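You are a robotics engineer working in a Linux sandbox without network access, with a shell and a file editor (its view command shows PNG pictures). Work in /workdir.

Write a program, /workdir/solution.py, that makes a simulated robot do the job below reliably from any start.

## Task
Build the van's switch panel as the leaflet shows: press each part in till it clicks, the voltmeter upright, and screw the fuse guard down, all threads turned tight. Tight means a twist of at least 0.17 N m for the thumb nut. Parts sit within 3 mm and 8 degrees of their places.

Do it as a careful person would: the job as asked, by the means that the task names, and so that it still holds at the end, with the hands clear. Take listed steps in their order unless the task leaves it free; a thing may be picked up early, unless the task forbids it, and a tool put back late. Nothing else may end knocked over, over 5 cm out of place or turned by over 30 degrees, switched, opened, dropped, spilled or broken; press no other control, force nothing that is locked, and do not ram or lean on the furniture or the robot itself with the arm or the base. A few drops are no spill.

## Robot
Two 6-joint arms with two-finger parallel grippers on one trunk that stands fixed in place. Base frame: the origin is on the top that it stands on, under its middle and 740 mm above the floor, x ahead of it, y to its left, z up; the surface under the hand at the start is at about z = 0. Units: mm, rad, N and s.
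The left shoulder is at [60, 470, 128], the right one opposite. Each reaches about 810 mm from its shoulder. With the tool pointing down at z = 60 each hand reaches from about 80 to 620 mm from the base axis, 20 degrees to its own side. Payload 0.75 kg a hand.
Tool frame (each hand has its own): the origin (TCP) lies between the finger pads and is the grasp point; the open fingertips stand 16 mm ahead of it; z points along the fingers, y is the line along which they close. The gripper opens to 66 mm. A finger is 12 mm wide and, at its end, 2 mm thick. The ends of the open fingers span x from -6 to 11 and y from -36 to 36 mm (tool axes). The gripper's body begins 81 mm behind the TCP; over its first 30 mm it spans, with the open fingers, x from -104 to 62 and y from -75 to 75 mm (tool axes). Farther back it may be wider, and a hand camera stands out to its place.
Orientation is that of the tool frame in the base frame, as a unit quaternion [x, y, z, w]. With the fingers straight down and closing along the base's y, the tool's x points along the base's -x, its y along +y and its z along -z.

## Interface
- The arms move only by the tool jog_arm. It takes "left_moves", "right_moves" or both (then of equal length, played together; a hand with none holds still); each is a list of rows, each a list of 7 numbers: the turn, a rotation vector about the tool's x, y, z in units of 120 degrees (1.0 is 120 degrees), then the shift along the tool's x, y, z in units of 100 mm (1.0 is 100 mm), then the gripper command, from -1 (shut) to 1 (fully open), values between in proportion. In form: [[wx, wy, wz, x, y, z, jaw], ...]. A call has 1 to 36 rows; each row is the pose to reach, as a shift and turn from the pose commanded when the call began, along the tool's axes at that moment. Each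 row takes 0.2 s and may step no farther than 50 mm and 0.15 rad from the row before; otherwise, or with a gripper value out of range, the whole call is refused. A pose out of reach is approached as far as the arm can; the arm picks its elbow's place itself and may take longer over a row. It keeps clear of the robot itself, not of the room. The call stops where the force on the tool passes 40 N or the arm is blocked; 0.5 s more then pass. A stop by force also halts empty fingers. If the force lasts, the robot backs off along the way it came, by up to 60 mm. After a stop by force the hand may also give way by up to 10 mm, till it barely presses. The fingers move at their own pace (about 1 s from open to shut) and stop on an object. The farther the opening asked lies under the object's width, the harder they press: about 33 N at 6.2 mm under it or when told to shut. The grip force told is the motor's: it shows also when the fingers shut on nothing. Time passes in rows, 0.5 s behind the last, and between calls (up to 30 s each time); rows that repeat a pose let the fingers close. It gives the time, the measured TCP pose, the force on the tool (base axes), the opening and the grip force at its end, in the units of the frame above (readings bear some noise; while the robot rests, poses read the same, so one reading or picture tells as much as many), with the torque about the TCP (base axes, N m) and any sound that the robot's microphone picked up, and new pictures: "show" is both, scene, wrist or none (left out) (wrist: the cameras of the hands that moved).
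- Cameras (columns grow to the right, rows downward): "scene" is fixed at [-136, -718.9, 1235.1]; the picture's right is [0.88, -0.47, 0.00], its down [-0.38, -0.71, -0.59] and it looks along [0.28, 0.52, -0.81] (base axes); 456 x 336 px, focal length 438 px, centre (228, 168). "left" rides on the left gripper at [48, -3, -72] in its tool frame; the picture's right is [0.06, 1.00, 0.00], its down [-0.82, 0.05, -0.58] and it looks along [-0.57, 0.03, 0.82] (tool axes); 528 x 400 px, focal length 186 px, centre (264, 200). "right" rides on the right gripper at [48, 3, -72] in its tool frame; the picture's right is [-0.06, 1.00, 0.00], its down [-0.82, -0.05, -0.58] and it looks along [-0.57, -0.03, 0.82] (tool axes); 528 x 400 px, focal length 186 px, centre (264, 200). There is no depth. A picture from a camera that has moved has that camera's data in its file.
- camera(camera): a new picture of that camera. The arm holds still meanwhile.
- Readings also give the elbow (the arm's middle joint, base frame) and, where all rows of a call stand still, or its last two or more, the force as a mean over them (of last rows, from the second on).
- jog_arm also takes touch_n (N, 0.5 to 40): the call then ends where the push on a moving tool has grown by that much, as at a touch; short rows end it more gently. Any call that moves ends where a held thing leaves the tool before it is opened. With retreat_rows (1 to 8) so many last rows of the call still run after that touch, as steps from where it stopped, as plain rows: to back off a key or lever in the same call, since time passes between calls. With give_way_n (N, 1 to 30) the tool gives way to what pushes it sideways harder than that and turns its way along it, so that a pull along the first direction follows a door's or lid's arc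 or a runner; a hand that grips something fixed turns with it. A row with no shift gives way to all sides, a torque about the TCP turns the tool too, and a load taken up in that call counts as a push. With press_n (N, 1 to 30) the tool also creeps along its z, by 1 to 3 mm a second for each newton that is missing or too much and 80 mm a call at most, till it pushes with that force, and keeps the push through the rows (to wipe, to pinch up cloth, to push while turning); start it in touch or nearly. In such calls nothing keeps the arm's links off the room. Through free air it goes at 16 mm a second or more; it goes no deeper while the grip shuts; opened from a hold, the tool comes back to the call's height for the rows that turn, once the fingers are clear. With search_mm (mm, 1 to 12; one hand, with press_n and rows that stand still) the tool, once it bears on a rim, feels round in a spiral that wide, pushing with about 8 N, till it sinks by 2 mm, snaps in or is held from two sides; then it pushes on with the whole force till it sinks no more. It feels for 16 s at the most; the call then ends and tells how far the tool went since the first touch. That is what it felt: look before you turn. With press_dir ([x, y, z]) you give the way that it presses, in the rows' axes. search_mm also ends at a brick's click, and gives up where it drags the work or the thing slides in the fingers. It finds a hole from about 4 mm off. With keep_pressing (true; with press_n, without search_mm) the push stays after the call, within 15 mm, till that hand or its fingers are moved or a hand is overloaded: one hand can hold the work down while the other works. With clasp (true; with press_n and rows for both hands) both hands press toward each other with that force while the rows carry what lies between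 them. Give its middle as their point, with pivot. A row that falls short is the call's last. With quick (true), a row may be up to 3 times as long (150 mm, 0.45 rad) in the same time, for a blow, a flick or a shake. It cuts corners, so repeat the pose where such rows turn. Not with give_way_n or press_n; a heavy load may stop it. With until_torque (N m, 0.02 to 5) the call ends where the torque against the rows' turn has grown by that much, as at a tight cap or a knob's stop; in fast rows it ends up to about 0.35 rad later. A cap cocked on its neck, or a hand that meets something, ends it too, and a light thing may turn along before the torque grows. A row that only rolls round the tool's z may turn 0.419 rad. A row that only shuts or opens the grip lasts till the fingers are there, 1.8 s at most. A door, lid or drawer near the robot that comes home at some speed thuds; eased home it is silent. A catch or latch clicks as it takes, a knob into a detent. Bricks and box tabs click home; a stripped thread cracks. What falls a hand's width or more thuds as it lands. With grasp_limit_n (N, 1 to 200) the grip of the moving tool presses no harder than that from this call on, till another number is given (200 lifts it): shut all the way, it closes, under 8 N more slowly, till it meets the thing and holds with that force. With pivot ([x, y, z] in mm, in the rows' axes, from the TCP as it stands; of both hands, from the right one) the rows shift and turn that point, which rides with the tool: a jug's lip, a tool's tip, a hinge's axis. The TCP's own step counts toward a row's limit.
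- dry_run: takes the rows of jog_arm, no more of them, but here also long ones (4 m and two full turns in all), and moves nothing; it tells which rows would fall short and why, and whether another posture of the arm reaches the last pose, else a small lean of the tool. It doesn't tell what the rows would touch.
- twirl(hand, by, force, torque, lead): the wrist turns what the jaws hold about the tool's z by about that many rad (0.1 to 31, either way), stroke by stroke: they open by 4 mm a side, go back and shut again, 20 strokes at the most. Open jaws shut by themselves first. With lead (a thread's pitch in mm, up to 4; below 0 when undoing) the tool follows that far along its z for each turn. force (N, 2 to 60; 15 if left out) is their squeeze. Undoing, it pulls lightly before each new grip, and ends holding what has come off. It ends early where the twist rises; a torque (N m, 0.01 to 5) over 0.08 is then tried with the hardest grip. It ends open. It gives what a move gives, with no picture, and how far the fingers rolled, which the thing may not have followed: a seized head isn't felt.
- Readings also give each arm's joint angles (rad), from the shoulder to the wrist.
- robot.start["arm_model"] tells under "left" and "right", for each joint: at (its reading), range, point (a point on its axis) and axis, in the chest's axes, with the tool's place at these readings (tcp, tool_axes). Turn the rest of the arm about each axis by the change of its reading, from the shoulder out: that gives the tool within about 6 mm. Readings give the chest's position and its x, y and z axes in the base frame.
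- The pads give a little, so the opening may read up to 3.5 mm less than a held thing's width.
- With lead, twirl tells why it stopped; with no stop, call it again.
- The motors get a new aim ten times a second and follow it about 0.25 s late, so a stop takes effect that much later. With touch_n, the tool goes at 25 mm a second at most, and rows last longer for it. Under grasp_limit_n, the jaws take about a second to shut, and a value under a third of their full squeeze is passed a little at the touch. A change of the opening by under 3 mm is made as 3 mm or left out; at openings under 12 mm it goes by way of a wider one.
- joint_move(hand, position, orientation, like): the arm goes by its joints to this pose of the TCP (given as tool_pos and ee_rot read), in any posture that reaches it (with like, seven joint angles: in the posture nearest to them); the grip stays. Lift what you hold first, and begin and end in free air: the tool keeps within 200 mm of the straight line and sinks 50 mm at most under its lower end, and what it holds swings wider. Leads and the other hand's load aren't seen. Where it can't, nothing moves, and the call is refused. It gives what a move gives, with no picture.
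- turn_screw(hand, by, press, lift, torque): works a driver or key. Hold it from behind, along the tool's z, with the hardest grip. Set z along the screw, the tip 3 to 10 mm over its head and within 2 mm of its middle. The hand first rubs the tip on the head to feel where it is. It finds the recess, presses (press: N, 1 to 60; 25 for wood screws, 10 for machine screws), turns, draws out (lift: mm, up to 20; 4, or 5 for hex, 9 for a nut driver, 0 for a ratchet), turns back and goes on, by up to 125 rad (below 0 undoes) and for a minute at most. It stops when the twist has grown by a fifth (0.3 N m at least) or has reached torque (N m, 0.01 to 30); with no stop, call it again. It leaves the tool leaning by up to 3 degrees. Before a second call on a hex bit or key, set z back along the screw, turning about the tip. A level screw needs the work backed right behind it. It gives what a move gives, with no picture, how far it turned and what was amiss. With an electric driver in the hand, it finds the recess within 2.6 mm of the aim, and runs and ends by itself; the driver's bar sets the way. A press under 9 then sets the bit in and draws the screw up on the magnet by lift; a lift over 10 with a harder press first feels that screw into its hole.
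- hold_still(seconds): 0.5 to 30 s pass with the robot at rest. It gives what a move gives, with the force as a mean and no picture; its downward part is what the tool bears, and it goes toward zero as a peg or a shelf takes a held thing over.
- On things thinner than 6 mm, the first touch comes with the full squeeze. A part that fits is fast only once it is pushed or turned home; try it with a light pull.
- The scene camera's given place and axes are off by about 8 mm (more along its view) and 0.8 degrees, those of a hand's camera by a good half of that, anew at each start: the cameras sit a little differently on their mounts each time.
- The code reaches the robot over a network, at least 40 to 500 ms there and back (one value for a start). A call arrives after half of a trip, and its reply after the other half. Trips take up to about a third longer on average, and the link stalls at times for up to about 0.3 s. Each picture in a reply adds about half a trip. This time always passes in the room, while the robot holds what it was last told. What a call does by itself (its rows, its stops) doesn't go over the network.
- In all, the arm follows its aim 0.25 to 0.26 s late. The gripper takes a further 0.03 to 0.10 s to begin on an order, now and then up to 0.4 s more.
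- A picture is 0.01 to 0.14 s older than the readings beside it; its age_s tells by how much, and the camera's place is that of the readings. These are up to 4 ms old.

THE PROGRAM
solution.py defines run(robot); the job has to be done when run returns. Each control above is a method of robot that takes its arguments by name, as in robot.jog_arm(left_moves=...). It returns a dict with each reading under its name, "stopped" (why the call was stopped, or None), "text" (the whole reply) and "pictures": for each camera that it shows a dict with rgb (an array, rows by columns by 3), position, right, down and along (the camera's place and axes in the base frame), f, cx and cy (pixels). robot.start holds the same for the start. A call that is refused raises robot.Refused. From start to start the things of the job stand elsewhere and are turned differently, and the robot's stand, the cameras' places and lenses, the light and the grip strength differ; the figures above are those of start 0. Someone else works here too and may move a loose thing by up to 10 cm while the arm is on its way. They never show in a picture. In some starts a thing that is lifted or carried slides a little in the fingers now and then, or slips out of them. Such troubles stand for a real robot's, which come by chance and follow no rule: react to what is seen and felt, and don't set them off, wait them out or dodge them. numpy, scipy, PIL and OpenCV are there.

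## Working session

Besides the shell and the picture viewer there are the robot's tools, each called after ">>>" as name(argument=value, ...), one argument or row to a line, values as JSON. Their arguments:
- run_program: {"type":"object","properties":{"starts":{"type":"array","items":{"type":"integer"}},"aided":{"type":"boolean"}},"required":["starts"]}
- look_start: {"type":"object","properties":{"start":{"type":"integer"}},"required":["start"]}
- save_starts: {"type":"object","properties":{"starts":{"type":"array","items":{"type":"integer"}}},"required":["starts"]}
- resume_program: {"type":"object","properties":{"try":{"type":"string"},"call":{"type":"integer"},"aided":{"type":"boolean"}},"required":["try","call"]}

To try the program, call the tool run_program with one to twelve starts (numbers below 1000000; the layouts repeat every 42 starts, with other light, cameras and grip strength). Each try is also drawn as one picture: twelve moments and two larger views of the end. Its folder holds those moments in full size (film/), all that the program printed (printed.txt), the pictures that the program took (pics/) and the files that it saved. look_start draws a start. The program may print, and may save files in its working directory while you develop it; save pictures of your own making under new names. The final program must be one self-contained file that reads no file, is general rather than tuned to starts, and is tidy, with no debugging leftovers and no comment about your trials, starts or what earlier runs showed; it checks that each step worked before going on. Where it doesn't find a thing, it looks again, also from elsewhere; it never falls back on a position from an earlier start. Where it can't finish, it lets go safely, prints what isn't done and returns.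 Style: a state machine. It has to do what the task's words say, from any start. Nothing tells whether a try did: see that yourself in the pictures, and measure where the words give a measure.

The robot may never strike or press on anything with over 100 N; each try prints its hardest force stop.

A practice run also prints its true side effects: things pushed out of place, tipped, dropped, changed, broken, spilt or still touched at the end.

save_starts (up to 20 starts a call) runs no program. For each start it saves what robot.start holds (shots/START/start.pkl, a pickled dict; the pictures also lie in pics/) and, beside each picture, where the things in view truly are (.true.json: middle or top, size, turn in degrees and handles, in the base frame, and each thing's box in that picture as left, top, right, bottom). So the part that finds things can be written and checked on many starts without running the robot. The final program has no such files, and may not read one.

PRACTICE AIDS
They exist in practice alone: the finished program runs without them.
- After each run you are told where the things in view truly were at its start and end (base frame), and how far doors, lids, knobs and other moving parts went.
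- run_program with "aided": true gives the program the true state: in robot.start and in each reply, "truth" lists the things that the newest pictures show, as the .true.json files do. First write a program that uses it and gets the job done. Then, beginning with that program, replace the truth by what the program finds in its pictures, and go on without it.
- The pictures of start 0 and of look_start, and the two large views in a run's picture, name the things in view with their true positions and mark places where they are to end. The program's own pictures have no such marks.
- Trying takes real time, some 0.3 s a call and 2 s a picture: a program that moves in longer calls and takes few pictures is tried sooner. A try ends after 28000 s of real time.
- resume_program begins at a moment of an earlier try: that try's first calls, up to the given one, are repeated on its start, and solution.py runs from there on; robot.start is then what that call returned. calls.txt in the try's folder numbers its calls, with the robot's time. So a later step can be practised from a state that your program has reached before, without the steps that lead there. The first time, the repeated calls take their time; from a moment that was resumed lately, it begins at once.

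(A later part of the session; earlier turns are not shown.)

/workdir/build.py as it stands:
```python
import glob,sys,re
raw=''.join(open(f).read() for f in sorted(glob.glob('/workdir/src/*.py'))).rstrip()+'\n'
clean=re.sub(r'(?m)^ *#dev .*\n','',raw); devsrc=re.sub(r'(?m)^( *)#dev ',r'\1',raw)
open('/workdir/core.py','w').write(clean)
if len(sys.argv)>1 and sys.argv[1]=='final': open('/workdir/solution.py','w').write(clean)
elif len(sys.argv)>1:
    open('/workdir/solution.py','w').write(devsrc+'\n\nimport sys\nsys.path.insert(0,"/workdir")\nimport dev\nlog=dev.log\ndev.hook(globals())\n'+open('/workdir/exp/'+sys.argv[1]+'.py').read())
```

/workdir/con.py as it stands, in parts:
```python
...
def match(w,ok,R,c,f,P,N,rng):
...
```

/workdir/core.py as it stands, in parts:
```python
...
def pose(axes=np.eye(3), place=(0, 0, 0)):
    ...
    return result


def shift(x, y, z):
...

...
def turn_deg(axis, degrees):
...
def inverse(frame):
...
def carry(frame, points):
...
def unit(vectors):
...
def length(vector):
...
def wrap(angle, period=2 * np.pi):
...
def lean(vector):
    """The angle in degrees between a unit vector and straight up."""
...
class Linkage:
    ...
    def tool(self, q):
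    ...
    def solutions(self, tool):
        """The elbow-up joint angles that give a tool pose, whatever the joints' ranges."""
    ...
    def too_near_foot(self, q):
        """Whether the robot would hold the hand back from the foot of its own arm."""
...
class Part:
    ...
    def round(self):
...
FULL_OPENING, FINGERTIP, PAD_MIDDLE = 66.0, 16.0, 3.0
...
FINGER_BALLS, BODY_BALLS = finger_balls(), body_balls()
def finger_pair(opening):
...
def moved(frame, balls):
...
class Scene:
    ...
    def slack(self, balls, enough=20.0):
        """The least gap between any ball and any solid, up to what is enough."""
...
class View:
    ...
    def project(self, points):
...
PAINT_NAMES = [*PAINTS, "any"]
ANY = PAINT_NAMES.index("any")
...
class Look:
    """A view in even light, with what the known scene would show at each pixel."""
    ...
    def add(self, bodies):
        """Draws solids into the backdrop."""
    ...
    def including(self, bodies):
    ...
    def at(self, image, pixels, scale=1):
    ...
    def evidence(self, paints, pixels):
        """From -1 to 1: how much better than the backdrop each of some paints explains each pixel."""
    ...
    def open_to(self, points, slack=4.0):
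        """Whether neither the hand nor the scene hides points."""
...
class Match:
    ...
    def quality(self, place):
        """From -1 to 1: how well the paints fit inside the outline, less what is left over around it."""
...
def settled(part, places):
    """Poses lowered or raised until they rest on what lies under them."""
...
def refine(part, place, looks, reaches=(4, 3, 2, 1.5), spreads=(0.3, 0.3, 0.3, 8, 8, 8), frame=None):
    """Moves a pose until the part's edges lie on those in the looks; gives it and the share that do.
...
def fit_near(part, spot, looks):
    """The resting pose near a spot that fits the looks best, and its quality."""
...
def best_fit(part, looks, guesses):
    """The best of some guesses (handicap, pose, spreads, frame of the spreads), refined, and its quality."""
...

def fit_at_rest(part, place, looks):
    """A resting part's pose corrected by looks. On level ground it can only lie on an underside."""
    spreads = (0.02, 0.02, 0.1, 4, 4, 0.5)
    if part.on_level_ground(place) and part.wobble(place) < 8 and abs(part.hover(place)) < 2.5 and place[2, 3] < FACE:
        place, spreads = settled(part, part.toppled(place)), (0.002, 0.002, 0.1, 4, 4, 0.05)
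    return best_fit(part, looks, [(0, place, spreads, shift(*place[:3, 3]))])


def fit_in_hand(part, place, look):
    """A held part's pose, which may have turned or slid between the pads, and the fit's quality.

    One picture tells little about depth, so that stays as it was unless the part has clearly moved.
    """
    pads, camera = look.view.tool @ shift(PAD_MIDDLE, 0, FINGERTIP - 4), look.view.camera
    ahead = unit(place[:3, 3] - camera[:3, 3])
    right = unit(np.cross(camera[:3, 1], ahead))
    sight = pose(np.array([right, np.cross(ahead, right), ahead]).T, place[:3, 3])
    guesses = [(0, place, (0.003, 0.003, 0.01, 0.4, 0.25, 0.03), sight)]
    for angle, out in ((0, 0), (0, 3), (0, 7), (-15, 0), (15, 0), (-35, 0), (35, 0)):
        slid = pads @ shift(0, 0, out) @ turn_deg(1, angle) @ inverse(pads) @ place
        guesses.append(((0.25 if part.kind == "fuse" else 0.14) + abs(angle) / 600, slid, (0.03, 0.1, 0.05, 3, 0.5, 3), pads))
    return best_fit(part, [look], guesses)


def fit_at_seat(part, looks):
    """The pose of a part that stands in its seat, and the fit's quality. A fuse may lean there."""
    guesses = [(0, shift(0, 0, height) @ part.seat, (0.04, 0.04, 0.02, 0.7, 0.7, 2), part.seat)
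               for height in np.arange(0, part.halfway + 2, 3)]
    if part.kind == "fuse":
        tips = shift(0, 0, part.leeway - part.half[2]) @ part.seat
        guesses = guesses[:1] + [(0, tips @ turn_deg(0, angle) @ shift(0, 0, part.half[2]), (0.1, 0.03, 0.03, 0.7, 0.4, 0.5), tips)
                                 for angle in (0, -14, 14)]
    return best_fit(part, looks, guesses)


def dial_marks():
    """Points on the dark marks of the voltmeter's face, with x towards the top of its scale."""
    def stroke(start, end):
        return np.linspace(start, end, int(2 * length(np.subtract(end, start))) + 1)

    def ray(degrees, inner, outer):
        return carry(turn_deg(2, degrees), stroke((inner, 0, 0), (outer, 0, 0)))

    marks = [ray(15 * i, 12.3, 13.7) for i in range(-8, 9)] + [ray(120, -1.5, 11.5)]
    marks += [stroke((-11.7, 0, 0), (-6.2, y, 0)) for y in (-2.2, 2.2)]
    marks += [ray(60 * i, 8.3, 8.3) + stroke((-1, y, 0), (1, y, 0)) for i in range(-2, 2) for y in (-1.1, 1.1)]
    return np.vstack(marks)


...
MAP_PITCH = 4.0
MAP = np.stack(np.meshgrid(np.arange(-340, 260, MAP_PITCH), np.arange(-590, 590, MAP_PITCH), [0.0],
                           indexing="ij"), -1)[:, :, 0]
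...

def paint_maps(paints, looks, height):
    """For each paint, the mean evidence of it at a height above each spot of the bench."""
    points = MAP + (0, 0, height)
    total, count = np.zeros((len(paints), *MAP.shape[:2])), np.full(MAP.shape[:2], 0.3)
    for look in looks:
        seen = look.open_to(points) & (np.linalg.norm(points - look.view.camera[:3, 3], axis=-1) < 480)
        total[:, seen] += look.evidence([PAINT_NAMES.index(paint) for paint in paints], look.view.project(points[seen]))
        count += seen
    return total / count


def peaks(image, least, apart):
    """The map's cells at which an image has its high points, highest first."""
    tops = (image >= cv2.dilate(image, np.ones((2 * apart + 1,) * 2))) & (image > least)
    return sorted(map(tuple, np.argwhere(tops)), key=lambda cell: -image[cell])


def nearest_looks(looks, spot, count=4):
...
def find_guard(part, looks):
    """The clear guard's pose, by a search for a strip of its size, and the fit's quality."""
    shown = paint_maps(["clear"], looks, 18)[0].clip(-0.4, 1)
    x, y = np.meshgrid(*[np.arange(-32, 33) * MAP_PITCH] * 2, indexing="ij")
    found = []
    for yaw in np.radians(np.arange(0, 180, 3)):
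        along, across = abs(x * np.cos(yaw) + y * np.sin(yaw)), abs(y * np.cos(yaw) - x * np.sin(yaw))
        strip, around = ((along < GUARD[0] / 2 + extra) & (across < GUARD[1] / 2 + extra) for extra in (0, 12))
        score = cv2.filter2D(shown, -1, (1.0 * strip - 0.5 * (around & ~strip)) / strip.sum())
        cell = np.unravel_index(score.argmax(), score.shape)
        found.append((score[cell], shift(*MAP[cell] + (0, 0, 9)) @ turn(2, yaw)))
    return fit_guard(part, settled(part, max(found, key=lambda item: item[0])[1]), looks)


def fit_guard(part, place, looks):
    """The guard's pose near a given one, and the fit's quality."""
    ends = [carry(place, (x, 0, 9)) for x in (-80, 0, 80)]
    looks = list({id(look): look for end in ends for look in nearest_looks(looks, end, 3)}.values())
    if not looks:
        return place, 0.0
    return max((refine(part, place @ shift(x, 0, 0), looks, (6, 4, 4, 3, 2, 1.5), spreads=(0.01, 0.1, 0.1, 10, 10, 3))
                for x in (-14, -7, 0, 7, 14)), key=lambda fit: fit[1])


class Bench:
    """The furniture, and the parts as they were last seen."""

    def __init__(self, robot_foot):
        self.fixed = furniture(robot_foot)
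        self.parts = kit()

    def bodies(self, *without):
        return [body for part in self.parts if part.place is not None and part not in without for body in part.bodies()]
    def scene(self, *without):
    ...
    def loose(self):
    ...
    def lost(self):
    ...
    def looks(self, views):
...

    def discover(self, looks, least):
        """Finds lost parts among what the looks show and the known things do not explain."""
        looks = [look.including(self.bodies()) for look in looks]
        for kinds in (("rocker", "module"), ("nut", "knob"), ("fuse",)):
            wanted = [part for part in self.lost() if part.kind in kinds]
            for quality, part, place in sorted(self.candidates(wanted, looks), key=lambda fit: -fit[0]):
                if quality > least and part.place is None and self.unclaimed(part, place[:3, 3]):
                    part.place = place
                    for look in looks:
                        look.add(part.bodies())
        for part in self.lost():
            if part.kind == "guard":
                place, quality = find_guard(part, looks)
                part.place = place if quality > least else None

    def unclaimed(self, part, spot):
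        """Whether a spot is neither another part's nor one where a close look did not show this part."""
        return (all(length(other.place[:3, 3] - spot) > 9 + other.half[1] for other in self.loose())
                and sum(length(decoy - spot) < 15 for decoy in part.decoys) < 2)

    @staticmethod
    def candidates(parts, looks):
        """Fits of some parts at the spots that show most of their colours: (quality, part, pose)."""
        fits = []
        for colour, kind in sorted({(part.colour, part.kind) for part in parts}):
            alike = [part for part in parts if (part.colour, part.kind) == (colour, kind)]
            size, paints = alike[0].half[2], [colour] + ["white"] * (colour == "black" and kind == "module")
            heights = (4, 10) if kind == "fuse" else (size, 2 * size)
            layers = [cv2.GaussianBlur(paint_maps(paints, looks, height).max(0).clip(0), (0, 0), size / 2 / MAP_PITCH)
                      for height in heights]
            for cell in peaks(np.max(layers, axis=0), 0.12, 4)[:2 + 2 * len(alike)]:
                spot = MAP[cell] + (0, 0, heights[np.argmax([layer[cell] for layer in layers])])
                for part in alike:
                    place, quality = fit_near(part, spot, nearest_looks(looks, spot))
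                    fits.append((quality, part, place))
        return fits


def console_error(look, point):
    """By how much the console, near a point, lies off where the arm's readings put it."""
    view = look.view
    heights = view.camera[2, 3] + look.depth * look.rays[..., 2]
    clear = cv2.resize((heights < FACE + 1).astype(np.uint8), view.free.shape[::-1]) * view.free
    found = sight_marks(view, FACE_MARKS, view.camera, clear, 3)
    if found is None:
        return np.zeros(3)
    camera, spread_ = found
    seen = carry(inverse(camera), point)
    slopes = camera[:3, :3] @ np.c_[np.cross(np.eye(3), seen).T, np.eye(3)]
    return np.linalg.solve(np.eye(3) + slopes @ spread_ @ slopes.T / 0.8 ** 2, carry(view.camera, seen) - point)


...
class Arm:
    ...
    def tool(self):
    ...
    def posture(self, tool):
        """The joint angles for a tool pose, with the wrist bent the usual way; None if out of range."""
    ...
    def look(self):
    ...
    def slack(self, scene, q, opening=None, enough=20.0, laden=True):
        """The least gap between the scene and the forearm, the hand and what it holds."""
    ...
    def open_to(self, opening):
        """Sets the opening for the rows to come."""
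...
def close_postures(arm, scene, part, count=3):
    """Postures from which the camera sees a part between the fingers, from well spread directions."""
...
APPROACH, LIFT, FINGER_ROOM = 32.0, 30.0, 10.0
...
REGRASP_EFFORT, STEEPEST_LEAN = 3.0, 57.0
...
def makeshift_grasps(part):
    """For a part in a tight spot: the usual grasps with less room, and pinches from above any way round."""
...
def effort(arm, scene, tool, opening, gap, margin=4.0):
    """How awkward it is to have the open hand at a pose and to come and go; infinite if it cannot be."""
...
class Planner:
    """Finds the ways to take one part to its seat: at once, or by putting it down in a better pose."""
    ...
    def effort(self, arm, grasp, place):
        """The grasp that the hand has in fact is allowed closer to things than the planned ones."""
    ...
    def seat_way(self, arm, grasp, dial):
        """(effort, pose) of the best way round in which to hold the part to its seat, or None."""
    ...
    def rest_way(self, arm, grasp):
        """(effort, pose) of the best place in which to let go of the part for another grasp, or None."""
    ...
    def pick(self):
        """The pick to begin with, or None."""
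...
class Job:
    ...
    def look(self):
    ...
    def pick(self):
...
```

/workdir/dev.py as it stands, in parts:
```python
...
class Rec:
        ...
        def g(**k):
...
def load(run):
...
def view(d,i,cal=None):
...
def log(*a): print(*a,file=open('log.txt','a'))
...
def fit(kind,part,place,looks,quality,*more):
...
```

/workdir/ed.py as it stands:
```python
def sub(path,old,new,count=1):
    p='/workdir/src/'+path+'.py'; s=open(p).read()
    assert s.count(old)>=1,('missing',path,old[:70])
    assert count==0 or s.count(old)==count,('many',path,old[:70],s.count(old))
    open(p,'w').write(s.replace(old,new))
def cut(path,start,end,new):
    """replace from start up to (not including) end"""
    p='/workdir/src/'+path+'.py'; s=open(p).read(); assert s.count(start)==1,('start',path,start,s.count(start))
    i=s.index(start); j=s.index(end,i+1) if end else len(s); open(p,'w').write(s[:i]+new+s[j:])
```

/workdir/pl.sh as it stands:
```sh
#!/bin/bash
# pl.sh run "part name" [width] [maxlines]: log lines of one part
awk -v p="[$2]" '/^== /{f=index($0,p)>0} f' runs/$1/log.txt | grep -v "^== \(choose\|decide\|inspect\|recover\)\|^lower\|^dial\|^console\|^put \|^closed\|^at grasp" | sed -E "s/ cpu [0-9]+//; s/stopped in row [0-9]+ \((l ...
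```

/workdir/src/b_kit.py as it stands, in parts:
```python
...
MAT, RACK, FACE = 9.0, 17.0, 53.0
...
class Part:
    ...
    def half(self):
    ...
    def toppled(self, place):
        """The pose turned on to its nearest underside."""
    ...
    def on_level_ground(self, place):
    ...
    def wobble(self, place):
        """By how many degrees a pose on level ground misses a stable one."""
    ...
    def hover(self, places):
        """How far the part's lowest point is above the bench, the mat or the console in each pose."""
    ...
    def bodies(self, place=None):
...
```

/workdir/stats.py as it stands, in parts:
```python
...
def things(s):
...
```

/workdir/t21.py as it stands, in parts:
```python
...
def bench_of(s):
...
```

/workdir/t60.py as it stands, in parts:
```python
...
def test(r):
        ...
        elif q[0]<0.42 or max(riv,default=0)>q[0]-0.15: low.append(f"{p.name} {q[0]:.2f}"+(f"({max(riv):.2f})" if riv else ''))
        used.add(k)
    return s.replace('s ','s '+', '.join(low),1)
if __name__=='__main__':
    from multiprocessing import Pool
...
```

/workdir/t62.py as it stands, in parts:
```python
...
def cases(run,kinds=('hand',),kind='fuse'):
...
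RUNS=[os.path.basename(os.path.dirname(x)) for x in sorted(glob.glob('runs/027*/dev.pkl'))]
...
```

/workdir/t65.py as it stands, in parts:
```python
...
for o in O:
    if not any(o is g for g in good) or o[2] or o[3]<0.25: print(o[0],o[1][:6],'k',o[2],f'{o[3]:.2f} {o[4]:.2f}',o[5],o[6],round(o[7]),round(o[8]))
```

View /workdir/view/a.png

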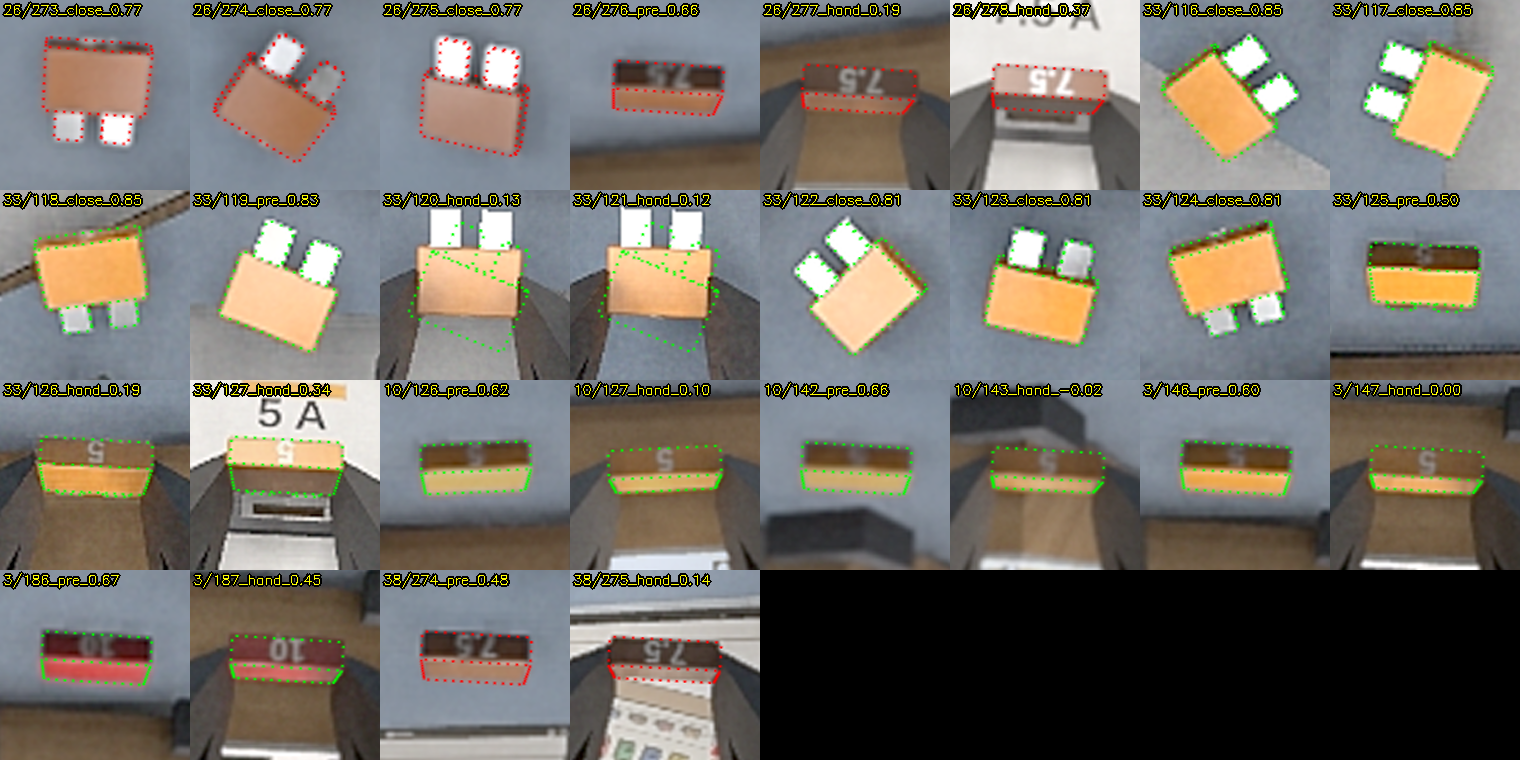

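```bash
cd /workdir && cat > t67.py <<'EOF'
import pickle,glob,re,numpy as np
from core import *
np.set_printoptions(precision=1,suppress=True,linewidth=200)
n=0
for f in sorted(glob.glob('runs/02[1247]*/dev.pkl')):
    d=pickle.load(open(f,'rb')); last=None; st=''; k=0
    for line in open(f[:-7]+'log.txt'):
        if line.startswith('=='): st=line
        if line.startswith(('pre','lower','reply','push','LAND')): last=None
        m=re.match(r'hand v(\d+) q (\S+).*truth \[(.*)\] yaw (\S+) tilt (\S+)',line)
        if 'left the tool' in line or 'left the fingers' in line: print(f[5:-8],'SLIP',st.split('call')[0])
        if m:
            v=d['views'][int(m[1])]; c=carry(inverse(v['tool']),np.array(m[3].split(),float))
            if last is not None:
                n+=1
                if length(c-last)>4: print(f[5:-8],st.split('call')[0][3:],m[1],last,c-last,'tilt',m[5],'lean',round(lean(-v['tool'][:3,2])))
            last=c
print(n)
EOF
python3 t67.py
```

```text
022_start0 insert [right nut]  74 [ 0.2 -1.5 12.1] [0.8 2.1 4.9] tilt 2 lean 0
022_start7 SLIP == insert [orange fuse] 
024_start1 SLIP == screw [left nut] 
024_start1 SLIP == pick [left nut] 
024_start1 SLIP == pick [left nut] 
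024_start12 decide [orange fuse]  54 [ 3.5  0.4 19.7] [ 8.6 -0.6  0.2] tilt 63 lean 38
024_start7 put_down [orange fuse]  55 [ 3.5  1.6 21.3] [-3.1 -2.8  0.1] tilt 86 lean 53
024_start7 insert [orange fuse]  61 [-0.3 -1.3 20.5] [2.6 3.6 0.2] tilt 0 lean 45
024_start7 insert [orange fuse]  99 [-0.9 -1.8 21.9] [2.4 3.3 1.1] tilt 0 lean 38
027_start26 put_down [brown fuse]  272 [-4.6  0.3 13.8] [3.1 0.2 2.6] tilt 90 lean 1
027_start3 insert [guard]  232 [-31.8  -3.4   9.3] [2.2 4.4 3.5] tilt 0 lean 0
027_start33 insert [yellow rocker]  51 [ 1.   3.4 13.4] [ 0.6 -4.8 -2.2] tilt 1 lean 30
027_start33 put_down [orange fuse]  121 [11.4 -3.4 16.7] [-3.4  2.   3.2] tilt 90 lean 22
027_start33 insert [red fuse]  138 [ 2.6  2.6 20.1] [ 1.  -3.9 -0.2] tilt 1 lean 38
027_start7 put_down [orange fuse]  122 [ 1.   1.1 13.7] [-1.6 -1.3  3.6] tilt 89 lean 15
027_start7 SLIP == pick [orange fuse] 
027_start7 insert [red fuse]  166 [ 1.3 -2.2 20.7] [ 2.9  2.6 -1.2] tilt 0 lean 38
027_start8 SLIP == pick [charger] 
400
```

```bash
cd /workdir && python3 - <<'EOF'
from ed import *
cut('e_find','def fit_at_rest','def dial_marks','''def fit_at_rest(part, place, looks):
    """A resting part's pose corrected by looks. On level ground it can only lie on an underside.

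    A single look leaves the height free, as it would else be made up for along the line of sight.
    """
    tilt, height = 0.02, 0.5
    if part.on_level_ground(place) and part.wobble(place) < 8 and abs(part.hover(place)) < 2.5 and place[2, 3] < FACE:
        place, tilt, height = settled(part, part.toppled(place)), 0.002, 0.05
    spreads = (tilt, tilt, 0.1, 4, 4, height) if len(looks) > 1 else (tilt, tilt, 0.1, 1.2, 1.2, 0.8)
    return best_fit(part, looks, [(0, place, spreads, shift(*place[:3, 3]))])


def fit_in_hand(part, place, look):
    """A held part's pose, which may have turned or slid between the pads, and the fit's quality.

    One picture tells little about depth, so that stays as it was unless the part has clearly turned.
    """
    pads, camera = look.view.tool @ shift(PAD_MIDDLE, 0, FINGERTIP - 4), look.view.camera
    ahead = unit(place[:3, 3] - camera[:3, 3])
    right = unit(np.cross(camera[:3, 1], ahead))
    sight = pose(np.array([right, np.cross(ahead, right), ahead]).T, place[:3, 3])
    guesses = [(0, place, (0.003, 0.003, 0.01, 0.4, 0.25, 0.03), sight)]
    guesses += [(0.1, shift(*(aside * sight[:3, 1])) @ place, (0.003, 0.003, 0.01, 0.4, 2, 0.03), sight)
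                for aside in (-3, 0, 3)]
    for angle, out in ((0, 0), (0, 3), (0, 7), (-15, 0), (15, 0), (-35, 0), (35, 0)):
        slid = pads @ shift(0, 0, out) @ turn_deg(1, angle) @ inverse(pads) @ place
        handicap = (0.35 if part.kind == "fuse" else 0.16) + abs(angle) / 600
        guesses.append((handicap, slid, (0.03, 0.1, 0.05, 3, 0.5, 3), pads))
    return best_fit(part, [look], guesses)


def fit_at_seat(part, looks):
    """The pose of a part that stands in its seat, and the fit's quality. A fuse may lean along its slot."""
    guesses = [(0, shift(0, 0, height) @ part.seat, (0.04, 0.04, 0.02, 0.7, 0.7, 2), part.seat)
               for height in np.arange(0, part.halfway + 2, 3)]
    if part.kind == "fuse":
        guesses = []
        for height, angle in ((0, 0), (2.5, 0), (2.5, -10), (2.5, 10), (5.5, 0), (5.5, -17), (5.5, 17)):
            tips = shift(0, 0, height - part.half[2]) @ part.seat
            place = tips @ turn_deg(1, angle) @ shift(0, 0, part.half[2])
            guesses.append((0, place, (0.005 + 0.008 * height, 0.01 + 0.01 * height, 0.03, 0.7, 0.7, 0.3), tips))
    return best_fit(part, looks, guesses)


''')
EOF
python3 build.py; sed -i 's/if not any(o is g for g in good) or o\[2\] or o\[3\]<0.25/if o[2]/' t65.py; python3 t65.py fuse; cat > t68.py <<'EOF'
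from t62 import *
np.set_printoptions(precision=1,suppress=True,linewidth=200)
def one(r):
    out=[]
    for c in cases(r,('seat',)):
        L=Look(c['V'],c['scene'],True); p=c['part']; P,q=fit_at_seat(p,[L])
        out.append(f"{r[9:]}/{c['i']} q {c['q']:.2f}->{q:.2f} fit {(P-p.seat)[:3,3]} {lean(P[:3,2]):.0f} truth {c['c']-p.seat[:3,3]} {c['tilt']:.0f}")
    return out
from multiprocessing import Pool
with Pool(2) as P: print(*sum(P.map(one,RUNS),[]),sep='\n')
EOF
python3 t68.py | sed -E 's/  */ /g'
```

```text
110 81 tight q pct [ 8.1 21.3 45.6 53.4 59.8] margin pct [-25.6  -4.4   5.4   8.4  10.4]
10/151 decide k 2 0.21 0.47 [ 1.  -0.7 -2.1] [-0.3 -0.6 -1.5] 1 1
10/164 decide k 7 -0.48 -0.24 [ 2.2 -0.4  3.3] [ 0.1 -0.5  1.5] 15 -2
10/172 decide k 3 0.54 0.62 [ 0.9  0.3 -0.8] [-0.   0.3 -0.2] -3 -3
26/271 decide k 1 0.48 0.52 [-2.8  1.  -0.4] [-3.7  1.4 -1. ] 0 0
3/165 decide k 3 0.40 0.56 [0.7 2.2 1.2] [1.7 2.3 2.3] 2 2
3/173 decide k 7 0.05 0.09 [ 5.   0.8 -6.1] [ 3.3  0.7 -7.9] 9 3
33/120 decide k 1 0.13 0.21 [-4.6  5.3 -0.9] [-4.6  1.8 -1.4] 0 0
33/121 put_do k 1 0.13 0.22 [-3.8 -1.7  3.1] [-0.3 -2.4  2.6] 0 0
7/140 insert k 1 0.23 0.33 [-2.1  0.8 -2. ] [-0.2  0.9 -1.1] -3 -3
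8/220 insert k 2 0.37 0.39 [-1.1 -0.1  0.1] [-0.4 -0.1  0.2] 0 0
10/132 q -0.35->-0.23 fit [ 0. -0.1 -0. ] 0 truth [14. -4. 1.3] 97
10/146 q 0.12->0.54 fit [0.3 1.9 5.2] 14 truth [0. 3. 6.3] 10
10/154 q 0.19->0.57 fit [-0.2 -2.2 5.2] 15 truth [ 0. -2. 5.3] 14
10/167 q 0.46->0.19 fit [-0.6 0.8 2.5] 1 truth [0. 0. 3.3] 79
10/181 q 0.05->0.62 fit [0.7 2.2 5.2] 15 truth [0. 2. 6.3] 12
19/127 q 0.09->0.60 fit [-0.5 2.9 5. ] 18 truth [0. 2. 5.3] 21
26/246 q 0.09->0.61 fit [-1.4 -2.9 5. ] 18 truth [-1. -3. 6.3] 16
26/263 q 0.06->0.65 fit [-0.3 1.8 2.3] 11 truth [-1. 1. 6.3] 15
26/280 q 0.31->0.62 fit [-1. 1.5 5.1] 13 truth [-1. 1. 5.3] 16
26/291 q 0.42->0.61 fit [ 0.6 -1.7 5.2] 12 truth [ 0. -2. 5.3] 8
3/150 q 0.22->0.64 fit [-0.3 1.9 5.1] 15 truth [0. 2. 6.3] 18
3/176 q -0.43->-0.44 fit [ 0.4 -0.3 2.5] 0 truth [10. 1. 1.3] 99
3/190 q 0.14->0.70 fit [-0.2 1.9 5.2] 15 truth [0. 3. 6.3] 15
3/201 q 0.26->0.14 fit [ 0.1 -0.3 5.5] 0 truth [5. 1. 6.3] 33
3/209 q 0.32->0.59 fit [ 1.7 -2.7 5.2] 17 truth [ 1. -3. 6.3] 16
3/223 q 0.23->0.64 fit [0.2 1.5 5.2] 13 truth [0. 2. 5.3] 15
33/129 q 0.07->0.67 fit [-0.1 -3.9 4.9] 20 truth [ 0. -3. 6.3] 18
33/140 q -0.00->0.63 fit [-0.3 -3.3 5. ] 19 truth [ 0. -2. 6.3] 18
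38/199 q 0.14->0.64 fit [-1. -2.7 5. ] 17 truth [-1. -3. 6.3] 13
38/210 q 0.24->0.57 fit [0.1 1.6 5.2] 14 truth [0. 1. 5.3] 14
38/218 q 0.42->0.45 fit [-0.2 -0.2 5.5] 2 truth [-1. 0. 5.3] 10
38/278 q 0.26->0.60 fit [-0.5 -2.3 5.1] 16 truth [ 0. -1. 5.3] 20
4/119 q 0.30->0.63 fit [-0.4 1.8 5.1] 15 truth [0. 2. 5.3] 16
4/138 q 0.14->0.58 fit [1.2 2.4 5.1] 16 truth [1. 2. 6.3] 16
4/149 q 0.19->0.61 fit [-0.6 2.4 5.1] 16 truth [0. 2. 6.3] 17
4/166 q 0.32->0.61 fit [-0.2 2.3 5.1] 16 truth [0. 2. 6.3] 19
7/134 q 0.44->0.57 fit [ 0.8 -1.1 5.2] 12 truth [ 1. -2. 5.3] 14
7/144 q -0.20->-0.18 fit [-0.3 -0.4 5.5] 2 truth [-14. -1. 1.3] 69
7/152 q 0.40->0.40 fit [1.1 0.3 5.5] 3 truth [ 5. -1. 5.3] 123
7/168 q 0.05->0.52 fit [-0.3 2.7 5. ] 17 truth [0. 2. 5.3] 21
8/224 q 0.52->0.14 fit [-1.3 0. -0. ] 0 truth [0. 0. 3.3] 79
8/265 q 0.11->0.59 fit [0.4 2.6 5.1] 17 truth [0. 3. 6.3] 19
```

```bash
cd /workdir
./pl.sh 027_start3 "blue fuse" 110 | grep -A16 "^seat"; ./pl.sh 027_start26 "orange fuse" 110 | grep -A34 "^seat" | cut -c1-90; sed -n 1,40p exp/fy.py
```

```text
seat v223 q 0.23 [-45.3 -8.1 57.5] [-0.0 0.0 -0. 0.8 -0.7 1.7] truth [-46. -7. 61.] yaw 91.0 tilt 15
== locate 970 t 2473.1 view 224
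close v224 q 0.31 [-46. -6.2 60.6] [-0.2 4.4 0.6] 4 truth [-46. -7. 61.] yaw 91.0 tilt 15
== press 974 t 2493.9 view 227
push 0.0 [-0.08 3.7 8.2] [0.0 3.4] [-1.2 2.2 -0.3] []
push 4.0 [0.14 1.5 6.5] [0.0 1.5] [-0.4 1.7 3.4] []
push 4.0 [0.55 1.5 4.4] [0.0 1.1] [1.4 -0.6 11.3] []
push 4.0 [0.46 1.7 4.2] [0.0 0.8] [0.9 -1.3 13.3] []
push 8.0 [0.46 1.6 4.2] [0.0 0.2] [-0.8 3.4 10.2] []
push 12.0 [0.23 -0.4 4.1] [0.0 -0.1] [-1.9 3.4 17.2] []
push 16.0 [0.22 0.3 0.4] [0.0 -0.1] [1.2 -4.7 19.2] ['snap']
push 16.0 [0.26 -0.5 0.6] [0.0 -0.1] [-0.5 1.3 17.8] ['snap']
== done 993 t 2530.2 view 227
seat v246 q 0.09 [-45.7 108.2 56.5] [0. -0. -0. 0.2 -0.3 0.8] truth [-47. 105. 62.] yaw 90
== locate 719 t 2019.0 view 247
close v247 q 0.36 [-47.2 106. 61.] [0.9 -1.5 -2.7] 9 truth [-47. 105. 62.] yaw 90.0 tilt 1
== press 724 t 2040.4 view 250
push 0.0 [-2.04 -3.8 6.5] [-2.4 -3.5] [0. 0.2 0.2] []
push 0.0 [-1.42 -3.2 6.8] [-1.7 -1.5] [0.9 -1.2 1.4] []
push 4.0 [-1.01 0.1 5.7] [-1.4 0.0] [1.6 -1.8 3.7] []
push 4.0 [-1.16 0.5 4.7] [-1.4 0.0] [-0.2 1.1 9.1] []
push 4.0 [-1.29 -1.3 4.5] [-1.3 0.0] [1.1 -0.1 8.8] []
push 8.0 [-1.46 -0.6 3.8] [-1.1 0.2] [0.2 -0.4 11.9] []
push 12.0 [-1.21 0.3 3.0] [-0.7 0.2] [-0.2 0. 18.2] []
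push 16.0 [-1.12 0.9 -0.7] [-0.6 0.2] [-0.4 -0.9 20.5] ['snap']
push 16.0 [-0.93 1.0 -0.5] [-0.5 0.2] [-1.8 3. 15.4] ['snap']
== done 743 t 2065.3 view 250
import os
START=int(os.getcwd().split('start')[-1])
class Exp(Job):
    tried=()
    def land(self):
        part=self.part
        if part.kind!='fuse': return Job.land(self)
        off=0
        if part.name not in self.tried:
            off=(0,.9,-1.6,0,-.9,1.6)[(START+len(self.tried))%6]; self.tried+=(part.name,)
        g=self.goal; self.goal=shift(off,0,0)@g
        h=Job.land(self)
        log('LAND off',off,'h',round(h,1),'tips',carry(self.held_place(),(0,0,-9.5))-carry(g,(0,0,-9.5)),self.arm.name,'tilt',round(self.grasp.tilt),'cam',round(lean(unit((self.arm.tool@self.arm.mount())[:3,3]-g[:3,3]))))
        self.look(); log('HELD',dev.truth(part,self.held_place()))
        return h
def run(robot):
    robot=dev.Rec(robot); job=Exp(robot); dev.G['_g']['Exp']=Exp
    dev.STATE['stop']=lambda j,n: (dev.STATE.get('t') or 0)>3600
    try: job.run(job.calibrate)
    finally: dev.save()
```

```bash
cd /workdir && python3 - <<'EOF'
from ed import *
sub('e_survey','np.arange(-340, 260, MAP_PITCH)','np.arange(-290, 270, MAP_PITCH)')
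cut('e_survey','def paint_maps','def peaks','''def paint_maps(paints, looks, height, anywhere):
    """For each paint, the mean evidence of it at a height above each spot of the bench.

    Unless the search is to go anywhere, it leaves out the console and what is seen against unknown things.
    """
    points = MAP + (0, 0, height)
    total, count = np.zeros((len(paints), *MAP.shape[:2])), np.full(MAP.shape[:2], 0.3)
    for look in looks:
        pixels = look.view.project(points)
        seen = look.open_to(points) & (np.linalg.norm(points - look.view.camera[:3, 3], axis=-1) < 480)
        seen &= anywhere | (MAP[..., 2] < FACE) & (look.at(look.backdrop, pixels, 2) != ANY)
        total[:, seen] += look.evidence([PAINT_NAMES.index(paint) for paint in paints], pixels[seen])
        count += seen
    return total / count


''')
sub('e_survey','paint_maps(["clear"], looks, 18)[0]','paint_maps(["clear"], looks, 18, bool(part.picks))[0]')
cut('e_survey','def fit_guard','class Bench','''def fit_guard(part, place, looks):
    """The guard's pose near a given one, and the fit's quality: that of its edges, if its tint shows between them."""
    ends = [carry(place, (x, 0, 9)) for x in (-80, 0, 80)]
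    looks = list({id(look): look for end in ends for look in nearest_looks(looks, end, 3)}.values())
    if not looks:
        return place, 0.0
    place, edges = max((refine(part, place @ shift(x, 0, 0), looks, (6, 4, 4, 3, 2, 1.5), (0.01, 0.1, 0.1, 10, 10, 3))
                        for x in (-14, -7, 0, 7, 14)), key=lambda fit: fit[1])
    top = carry(place, [(x, y, 9) for x in range(-80, 81, 8) for y in (-6, 6)])
    tint = np.concatenate([look.evidence([PAINT_NAMES.index("clear")], look.view.project(top[look.open_to(top)]))[0]
                           for look in looks] + [[0]]).mean()
    #dev log('guard edges', round(edges, 2), 'tint', round(tint, 2))
    return place, edges + min(tint, 0)


''')
cut('e_survey','    def discover','def console_error','''    def discover(self, looks, least):
        """Finds lost parts among what the looks show and the known things do not explain."""
        looks, missing = [look.including(self.bodies()) for look in looks], None
        while missing != (missing := self.lost()):
            for kinds in (("rocker", "module"), ("nut", "knob"), ("fuse",), ("guard",)):
                wanted = [part for part in self.lost() if part.kind in kinds]
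                for quality, part, place in sorted(self.candidates(wanted, looks), key=lambda fit: -fit[0]):
                    if quality > least and part.place is None and self.unclaimed(part, place[:3, 3]):
                        #dev log('found', part.name, round(quality, 2), place[:3, 3], round(lean(place[:3, 2])))
                        part.place = place
                        for look in looks:
                            look.add(part.bodies())

    def unclaimed(self, part, spot):
        """Whether a spot is neither another part's nor one where close looks did not show this part."""
        return (all(length(other.place[:3, 3] - spot) > 9 + other.half[1] for other in self.loose())
                and sum(length(decoy - spot) < 20 for decoy in part.decoys) < 2)

    def candidates(self, parts, looks):
        """Fits of some parts at the spots that show most of their colours: (quality, part, pose)."""
        fits = []
        for colour, kind in sorted({(part.colour, part.kind) for part in parts}):
            alike = [part for part in parts if (part.colour, part.kind) == (colour, kind)]
            if kind == "guard":
                place, quality = find_guard(alike[0], looks)
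                return [(quality, alike[0], place)]
            size, paints = alike[0].half[2], [colour] + ["white"] * (colour == "black" and kind == "module")
            heights, anywhere = (4, 10) if kind == "fuse" else (size, 2 * size), any(part.picks for part in alike)
            layers = [cv2.GaussianBlur(paint_maps(paints, looks, height, anywhere).max(0).clip(0), (0, 0),
                                       size / 2 / MAP_PITCH) for height in heights]
            spots = [MAP[cell] + (0, 0, heights[np.argmax([layer[cell] for layer in layers])])
                     for cell in peaks(np.max(layers, axis=0), 0.12, 4)]
            for part in alike:
                for spot in [spot for spot in spots if self.unclaimed(part, spot)][:2 + 2 * len(alike) + 4 * anywhere]:
                    place, quality = fit_near(part, spot, nearest_looks(looks, spot))
                    fits.append((quality, part, place))
        return fits


''')
sub('e_survey','''[look.including(self.bodies()) for look in looks], None
        while missing != (missing := self.lost()):
''','''[look.including(self.bodies()) for look in looks], []
        while self.lost() != missing:
            missing = self.lost()
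''')
EOF
python3 build.py; python3 - <<'EOF'
s=open('/workdir/t60.py').read()
s=s.replace("used.add(k)\n","used.add(k)\n        if p.kind=='guard': L=nearest_looks(looks,p.place[:3,3],3); top=carry(p.place,[(x,y,9) for x in range(-80,81,8) for y in(-6,6)]); low.append('tint %.2f'%np.mean([l.evidence([PAINT_NAMES.index('clear')],l.view.project(top)).mean() for l in L]))\n")
open('/workdir/t60.py','w').write(s)
EOF
time python3 t60.py "027*" 024_start{0,1,2,5,9,11,12}
```

```text
027_start10 26s tint 0.66
027_start19 28s tint 0.94
   OFF knob at [ 141. -252.   11.] by [ 2.  1. -2.] 80 31 q0.58
027_start26 25s tint 0.91
027_start3 24s guard 0.37, tint 0.76
027_start33 24s tint 0.60
027_start38 25s voltmeter 0.41, tint 0.93
027_start4 26s tint 0.92
027_start7 24s tint 0.77
   OFF guard at [ 102. -356.   19.] by [ 3. 15.  1.] 1 0 q0.53
027_start8 23s tint 0.87
024_start0 25s tint 0.86
024_start1 22s tint 0.91
024_start2 22s tint 0.88
024_start5 24s tint 0.93
024_start9 24s tint 0.56
024_start11 27s tint 0.82
024_start12 22s orange fuse 0.37, tint 0.53
real	3m17.283s
user	6m22.130s
sys	0m7.673s
```

```bash
cd /workdir && python3 - <<'EOF'
from ed import *
sub('e_survey','return place, edges + min(tint, 0)','return place, min(edges, 1.5 * tint)')
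sub('e_survey',"""    #dev log('guard edges', round(edges, 2), 'tint', round(tint, 2))
""","")
EOF
python3 build.py
cat > t70.py <<'EOF'
import os; os.environ['OMP_NUM_THREADS']='1'
from t21 import *
import t21
def one(s):
    t21.rng=rng=np.random.default_rng(s+int(sys.argv[2]))
    try: b,arms,cy=bench_of(s)
    except IndexError: return f'{s} ?'
    out=[]
    for p in b.parts:
        if p.place is None: continue
        t=time.time(); txt=f'{p.name[:4]}{p.kind[0]}({lean(p.place[:3,2]):.0f})'; first=p.place[:3,3].round(); odd=False
        n=[len(close_postures(a,b.scene(p),p)) for a in arms]
        if max(n)<3: txt+=f' LOOKS{n}'; odd=True
        for step in range(5):
            if p.name=='voltmeter': p.dial=rng.uniform(0,360) if lean(p.place[:3,2])<20 and p.dial is None else p.dial
            pl=Planner(arms,b,p); r=pl.pick()
            if r is None: txt+=f' NOPICK'; odd=True; break
            c,arm,g,al,p.dial=r
            if p.name=='voltmeter' and p.dial is None: p.dial=rng.uniform(0,360)
            w=pl.seat_way(arm,g,p.dial); w2=pl.rest_way(arm,g) if not w or w[0]>5 else None
            txt+=f" {arm.name[0]}{g.tilt:.0f}/{lean(-(al@g.tool)[:3,2]):.0f}{'' if g.square else 'M'}"; odd|=not g.square
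            if w and (not w2 or w[0]<w2[0]): txt+=f'>{c:.1f}'; break
            p.place=settled(p,p.toppled(w2[1])); txt+=f'@{p.place[0,3]:.0f},{p.place[1,3]:.0f}'
        p.place=p.seat; p.done=True
        if step>2 or odd or time.time()-t>25: out.append(txt+f' {first+(340,cy,0)} {time.time()-t:.0f}s')
    return f'{s} '+' | '.join(out) if out else ''
if __name__=='__main__':
    from multiprocessing import Pool
    with Pool(2) as P:
        for s in P.imap(one,eval(sys.argv[1])):
            if s: print(s,flush=True)
EOF
time python3 t70.py "range(42)" 0
```

```text
0 yellr(108) l108/0M@-112,180 l37/48>2.2 [175. 180.  14.] 12s | charm(80) r105/29@-112,0 l45/35@-112,0 r0/0>0.0 [ 503. -289.   17.] 27s | red f(90) l90/0M@-112,180 l37/53>2.9 [320. 323.  11.] 6s
3 oranf(117) l101/20M@-112,180 l37/53>2.9 [181.  56.   6.] 13s
4 oranf(117) NOPICK [190. 466.   6.] 0s
7 oranf(90) l90/20M@-112,240 l37/53>2.9 [177. 403.   2.] 4s
8 bluer(80) l97/20M@-195,120 l37/48>2.2 [176. 389.  22.] 5s | oranf(111) r94/20M@-112,0 l37/53>2.9 [187.  46.  10.] 12s | bluef(90) l90/0M@-195,120 l37/53>2.9 [361. 353.  11.] 7s | leftn(40) NOPICK [ 181. -437.   12.] 1s
10 oranf(90) r90/0M@-195,-40 r37/53>2.9 [173.  24.   2.] 12s | righn(90) r75/15@-112,0 r45/45@-112,-60 r0/0>0.0 [ 482. -350.   12.] 35s
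11 knobk(90) r90/0@-112,0 l45/45@-195,40 r0/0>0.0 [ 491. -315.   12.] 31s
14 yellr(108) l108/0M@-112,240 l37/48>2.2 [184. 281.  14.] 7s
15 ?
18 greer(107) l89/20M@-195,-40 r37/48>2.2 [358. 431.  14.] 10s
19 red f(90) l90/0M@-112,180 l37/53>2.9 [359. 425.   2.] 8s
20 outlm(81) r65/20M@-112,-120 r0/0>0.0 [ 506. -220.   16.] 10s
21 oranf(90) l90/0M@-112,180 l37/53>2.9 [178. 307.   2.] 6s
Still running in the background as job /tmp/bash_jobs.1000/6dd2c3fc1af4 (pid 8775).
```

```bash
cd /workdir; cat /tmp/bash_jobs.1000/6dd2c3fc1af4/stdout | tail -n +12; cat /tmp/bash_jobs.1000/6dd2c3fc1af4/rc /tmp/bash_jobs.1000/6dd2c3fc1af4/stderr 2>/dev/null
```

```text
20 outlm(81) r65/20M@-112,-120 r0/0>0.0 [ 506. -220.   16.] 10s
21 oranf(90) l90/0M@-112,180 l37/53>2.9 [178. 307.   2.] 6s
23 red f(117) l100/20M@-112,0 r37/53>2.9 [187. 265.  10.] 6s
25 oranf(90) l90/0M@-112,180 l37/53>2.9 [179. 342.   2.] 5s
```

```bash
cd /workdir; cat /tmp/bash_jobs.1000/6dd2c3fc1af4/stdout | tail -n +16; cat /tmp/bash_jobs.1000/6dd2c3fc1af4/rc /tmp/bash_jobs.1000/6dd2c3fc1af4/stderr 2>/dev/null; ps aux | grep t70 | head -4 | cut -c1-140
```

```text
26 voltm(81) r120/39@-195,-40 l45/35@-195,-120 r0/0>0.0 [ 154. -367.   16.] 28s
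27 outlm(81) r120/39@-195,40 l30/50@-112,-60 r0/0>0.0 [ 152. -356.   16.] 30s
28 red f(90) l90/0M@-112,180 l37/53>2.9 [364. 184.  11.] 9s | bluef(90) l74/20M@-195,120 r45/45>3.1 [483. 169.   2.] 6s
29 bluer(84) l84/0M@-112,180 l37/48>2.2 [229. -41.  21.] 12s | greer(84) l84/0M@-112,180 l37/48>2.2 [305. 179.  21.] 8s
32 oranf(90) l90/0M@-112,180 l37/53>2.9 [176. 343.   2.] 6s
33 righn(39) r57/20M@-112,0 l45/45@-112,-60 r0/0>0.0 [ 181. -377.   14.] 32s
35 oranf(90) NOPICK [180. 371.   2.] 0s
39 bluer(84) l84/0M@-112,180 l30/55>2.2 [220.  76.  21.] 14s | red f(90) r90/0M@-195,-40 r37/53>2.9 [241.  -3.  11.] 14s | browf(90) l90/0M@-112,180 l37/53>2.9 [368. 242.  11.] 7s
40 voltm(81) r98/20M@-112,0 r45/35@-112,-180 r0/0>0.0 [ 158. -372.   16.] 27s
41 greer(84) l84/0M@-112,120 l30/55>2.2 [306. 382.  21.] 11s | oranf(90) l90/0M@-112,180 l37/53>2.9 [182. 226.   9.] 7s | red f(90) l90/0M@-195,120 l37/53>2.9 [311. 284.  11.] 9s
0

real	18m54.440s
user	36m49.044s
sys	0m0.342s
agent     8969  0.0  0.0   4320  2684 ?        S    01:55   0:00 grep t70
```

```bash
cd /workdir; cat > t71.py <<'EOF'
import os; os.environ['OMP_NUM_THREADS']='1'
from t21 import *
import t21,core
def why(arm,scene,tool,opening,gap):
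    if lean(-tool[:3,2])>STEEPEST_LEAN: return 'lean'
    if scene.slack(moved(tool,finger_pair(opening)),6)<gap: return 'fingers'
    qs=[]
    for k,place in enumerate((tool,tool@shift(0,0,-APPROACH),shift(0,0,LIFT)@tool)):
        q=arm.posture(place)
        if q is None:
            S=arm.linkage.solutions(shift(*-arm.base)@place)
            if not S: return 'reach'
            q=wrap(S[0]-arm.offsets); return f"{k}"+('foot' if arm.linkage.too_near_foot(q) else 'q4' if q[4]<=.25 else f'room{np.minimum(q-arm.linkage.low,arm.linkage.high-q).argmin()}')
        qs.append(q)
    if scene.slack(moved(tool,BODY_BALLS),5)<4: return 'body'
    return 'ok' if np.isfinite(effort(arm,scene,tool,opening,gap)) else 'other'
for s in eval(sys.argv[1]):
  for seed in range(int(sys.argv[2])):
    t21.rng=np.random.default_rng(s+seed); b,arms,cy=bench_of(s)
    for p in b.parts:
        if p.place is None: continue
        c=p.place[:3,3]+(340,cy,0); r=np.hypot(c[0]-60,abs(c[1])-470)
        if r<158:
            arm=arms[int(c[1]<0)]; sc=b.scene(p); pl=Planner(arms,b,p)
            C=collections.Counter(why(arm,sc,p.place@g.tool,g.width+g.room,pl.gap) for g in makeshift_grasps(p) if not g.square)
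            print(s,p.name,c.round(),round(r),round(lean(p.place[:3,2])),dict(C))
        p.place=p.seat
EOF
python3 t71.py "[4,8,35,7]" 2
```

```text
4 orange fuse [190. 466.   6.] 130 117 {'fingers': 187, '0foot': 29}
4 orange fuse [190. 466.   6.] 130 117 {'fingers': 187, '0foot': 29}
8 blue rocker [176. 389.  22.] 141 80 {'fingers': 95, '0foot': 70, 'body': 18, '0room5': 9, '1foot': 8, 'ok': 15, '2foot': 1}
8 left nut [ 181. -437.   12.] 125 40 {'fingers': 201, '0foot': 9, 'body': 2, '0room5': 1, 'ok': 3}
8 blue rocker [176. 389.  22.] 141 80 {'fingers': 95, '0foot': 76, 'body': 19, '0room5': 9, 'ok': 17}
8 left nut [ 181. -437.   12.] 125 40 {'fingers': 198, '0foot': 10, '0room5': 3, 'ok': 4, '1foot': 1}
35 orange fuse [180. 371.   2.] 156 90 {'fingers': 201, '0foot': 15}
35 orange fuse [180. 371.   2.] 156 90 {'fingers': 201, 'body': 1, '0foot': 13, 'ok': 1}
7 orange fuse [177. 403.   2.] 135 90 {'fingers': 182, '0foot': 25, '0room5': 4, 'body': 2, 'ok': 3}
7 orange fuse [177. 403.   2.] 135 90 {'fingers': 182, '0foot': 17, '0room5': 5, '1foot': 1, 'body': 6, '2foot': 1, 'ok': 4}
```

```bash
cd /workdir && cat exp/ko.py; ls runs/025_start1 runs/026_start2 | head -20; head -c 1800 runs/025_start1/log.txt
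```

```text
import pickle,re
def run(robot):
    arm=Arm(robot,'right',[]); arm.base=np.zeros(3)
    sh=np.array([60,-470,0.])
    at=lambda r,z,l,yaw,b=0: shift(*sh)@turn_deg(2,b)@shift(r,0,z)@turn_deg(1,l)@turn_deg(2,yaw)@DOWN
    for yaw in (0,20,45,90,135):
        q=arm.posture(at(260,110,0,yaw)); arm.reset_aim(q); start=arm.linkage.tool(q)
        for jaw,z,l in ((1,18,0),(0,18,0),(1,18,40),(1,70,0),(1,130,0),(1,190,0)):
            lo,hi=90,220
            for _ in range(5):
                r=(lo+hi)/2; d=difference(start,at(r,z,l,yaw))
                t=robot.dry_run(right_moves=[np.r_[d[:3]/ROW_TURN,d[3:]/ROW_SHIFT,jaw].tolist()])['text']
                if 'every row' in t: hi=r
                else: lo=r; why=re.search(r'\(row 1: ([^;]*)',t).group(1)
            log('yaw',yaw,'jaw',jaw,'z',z,'lean',l,'r',hi,why if lo>90 else '')
    q=arm.posture(at(220,60,0,90)); arm.reset_aim(q)
    arm.glide(at(130,60,0,90)); log({k:v for k,v in arm.reply.items() if not k.startswith(('left_','chest')) and k not in('truth','pictures','text')}); log(arm.reply['text'][:700]); log(arm.tool[:3,3])
    arm.send([arm.aim]); log(arm.reply['text'][:300]); log(arm.tool[:3,3])
    rep=robot.jog_arm(right_moves=[[0,0,0,0,0,-.2,1]]); arm.take_readings(rep); log(rep['text'][:300]); log(arm.tool[:3,3])
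runs/025_start1:
calls.txt
film
film.png
log.txt
pics
printed.txt
res.pkl
solution.py

runs/026_start2:
calls.txt
film
film.png
log.txt
pics
printed.txt
solution.py
0 0 -25 18 140 [ 0.   -0.89  3.04  0.    0.56  0.  ] right hand would fall short: row 1 (row 1: the arm would meet the robot's body; short by 33.0 mm and 0.087 rad; no clear posture reaches the last pose from here; it does with the tool turned by [0.0, 0.524, 0.0] rad about the base axes)
0 0 -25 18 160 [ 0.   -0.72  3.    0.    0.43  0.  ] right hand would fall short: row 1 (row 1: the arm would meet the robot's body; short by 30.0 mm and 0.087 rad; no clear posture reaches the last pose from here; it does with the tool turned by [0.0, 0.524, 0.0] rad about the base axes)
0 0 -25 18 180 [ 0.   -0.59  2.94  0.    0.35  0.  ] right hand would fall short: row 1 (row 1: the arm would meet the robot's body; short by 19.0 mm and 0.07 rad; no clear posture reaches the last pose from here; it does with the tool turned by [0.0, 0.262, 0.0] rad about the base axes)
0 0 -25 18 200 [ 0.   -0.48  2.89  0.    0.3   0.  ] every row is in reach
0 0 0 18 100 [ 0.   -0.66  2.89  0.    0.91  0.  ] right hand would fall short: row 1 (row 1: the arm would meet the robot's body; short by 42.0 mm and 0.0 rad; no clear posture reaches the last pose from here)
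0 0 0 18 120 [ 0.   -0.55  2.84  0.    0.85  0.  ] right hand would fall short: row 1 (row 1: the arm would meet the robot's body; short by 21.0 mm and 0.0 rad; no clear posture reaches the last pose from here; it does with the tool turned by [-0.367, 0.367, 0.0] rad about the base axes)
0 0 0 18 140 [ 0.   -0.46  2.78  0.    0.81  0.  ] every row is in reach
0 0 0 18 160 [ 0.   -0.37  2.72  0.    0.79  0.  ] every row is in reach
0 0 0 18 180 [ 0.   -0.29  2.66  0.    0.77  0.  ] every row is in reach
0 0 0 18 200 [ 0.   -0.22  2.6   0.    0.77  0.  ] every row is in reach
0 0 25 18 100 [ 0.   -0.21  2.68  0.    1.11  0.  ] right hand w
```

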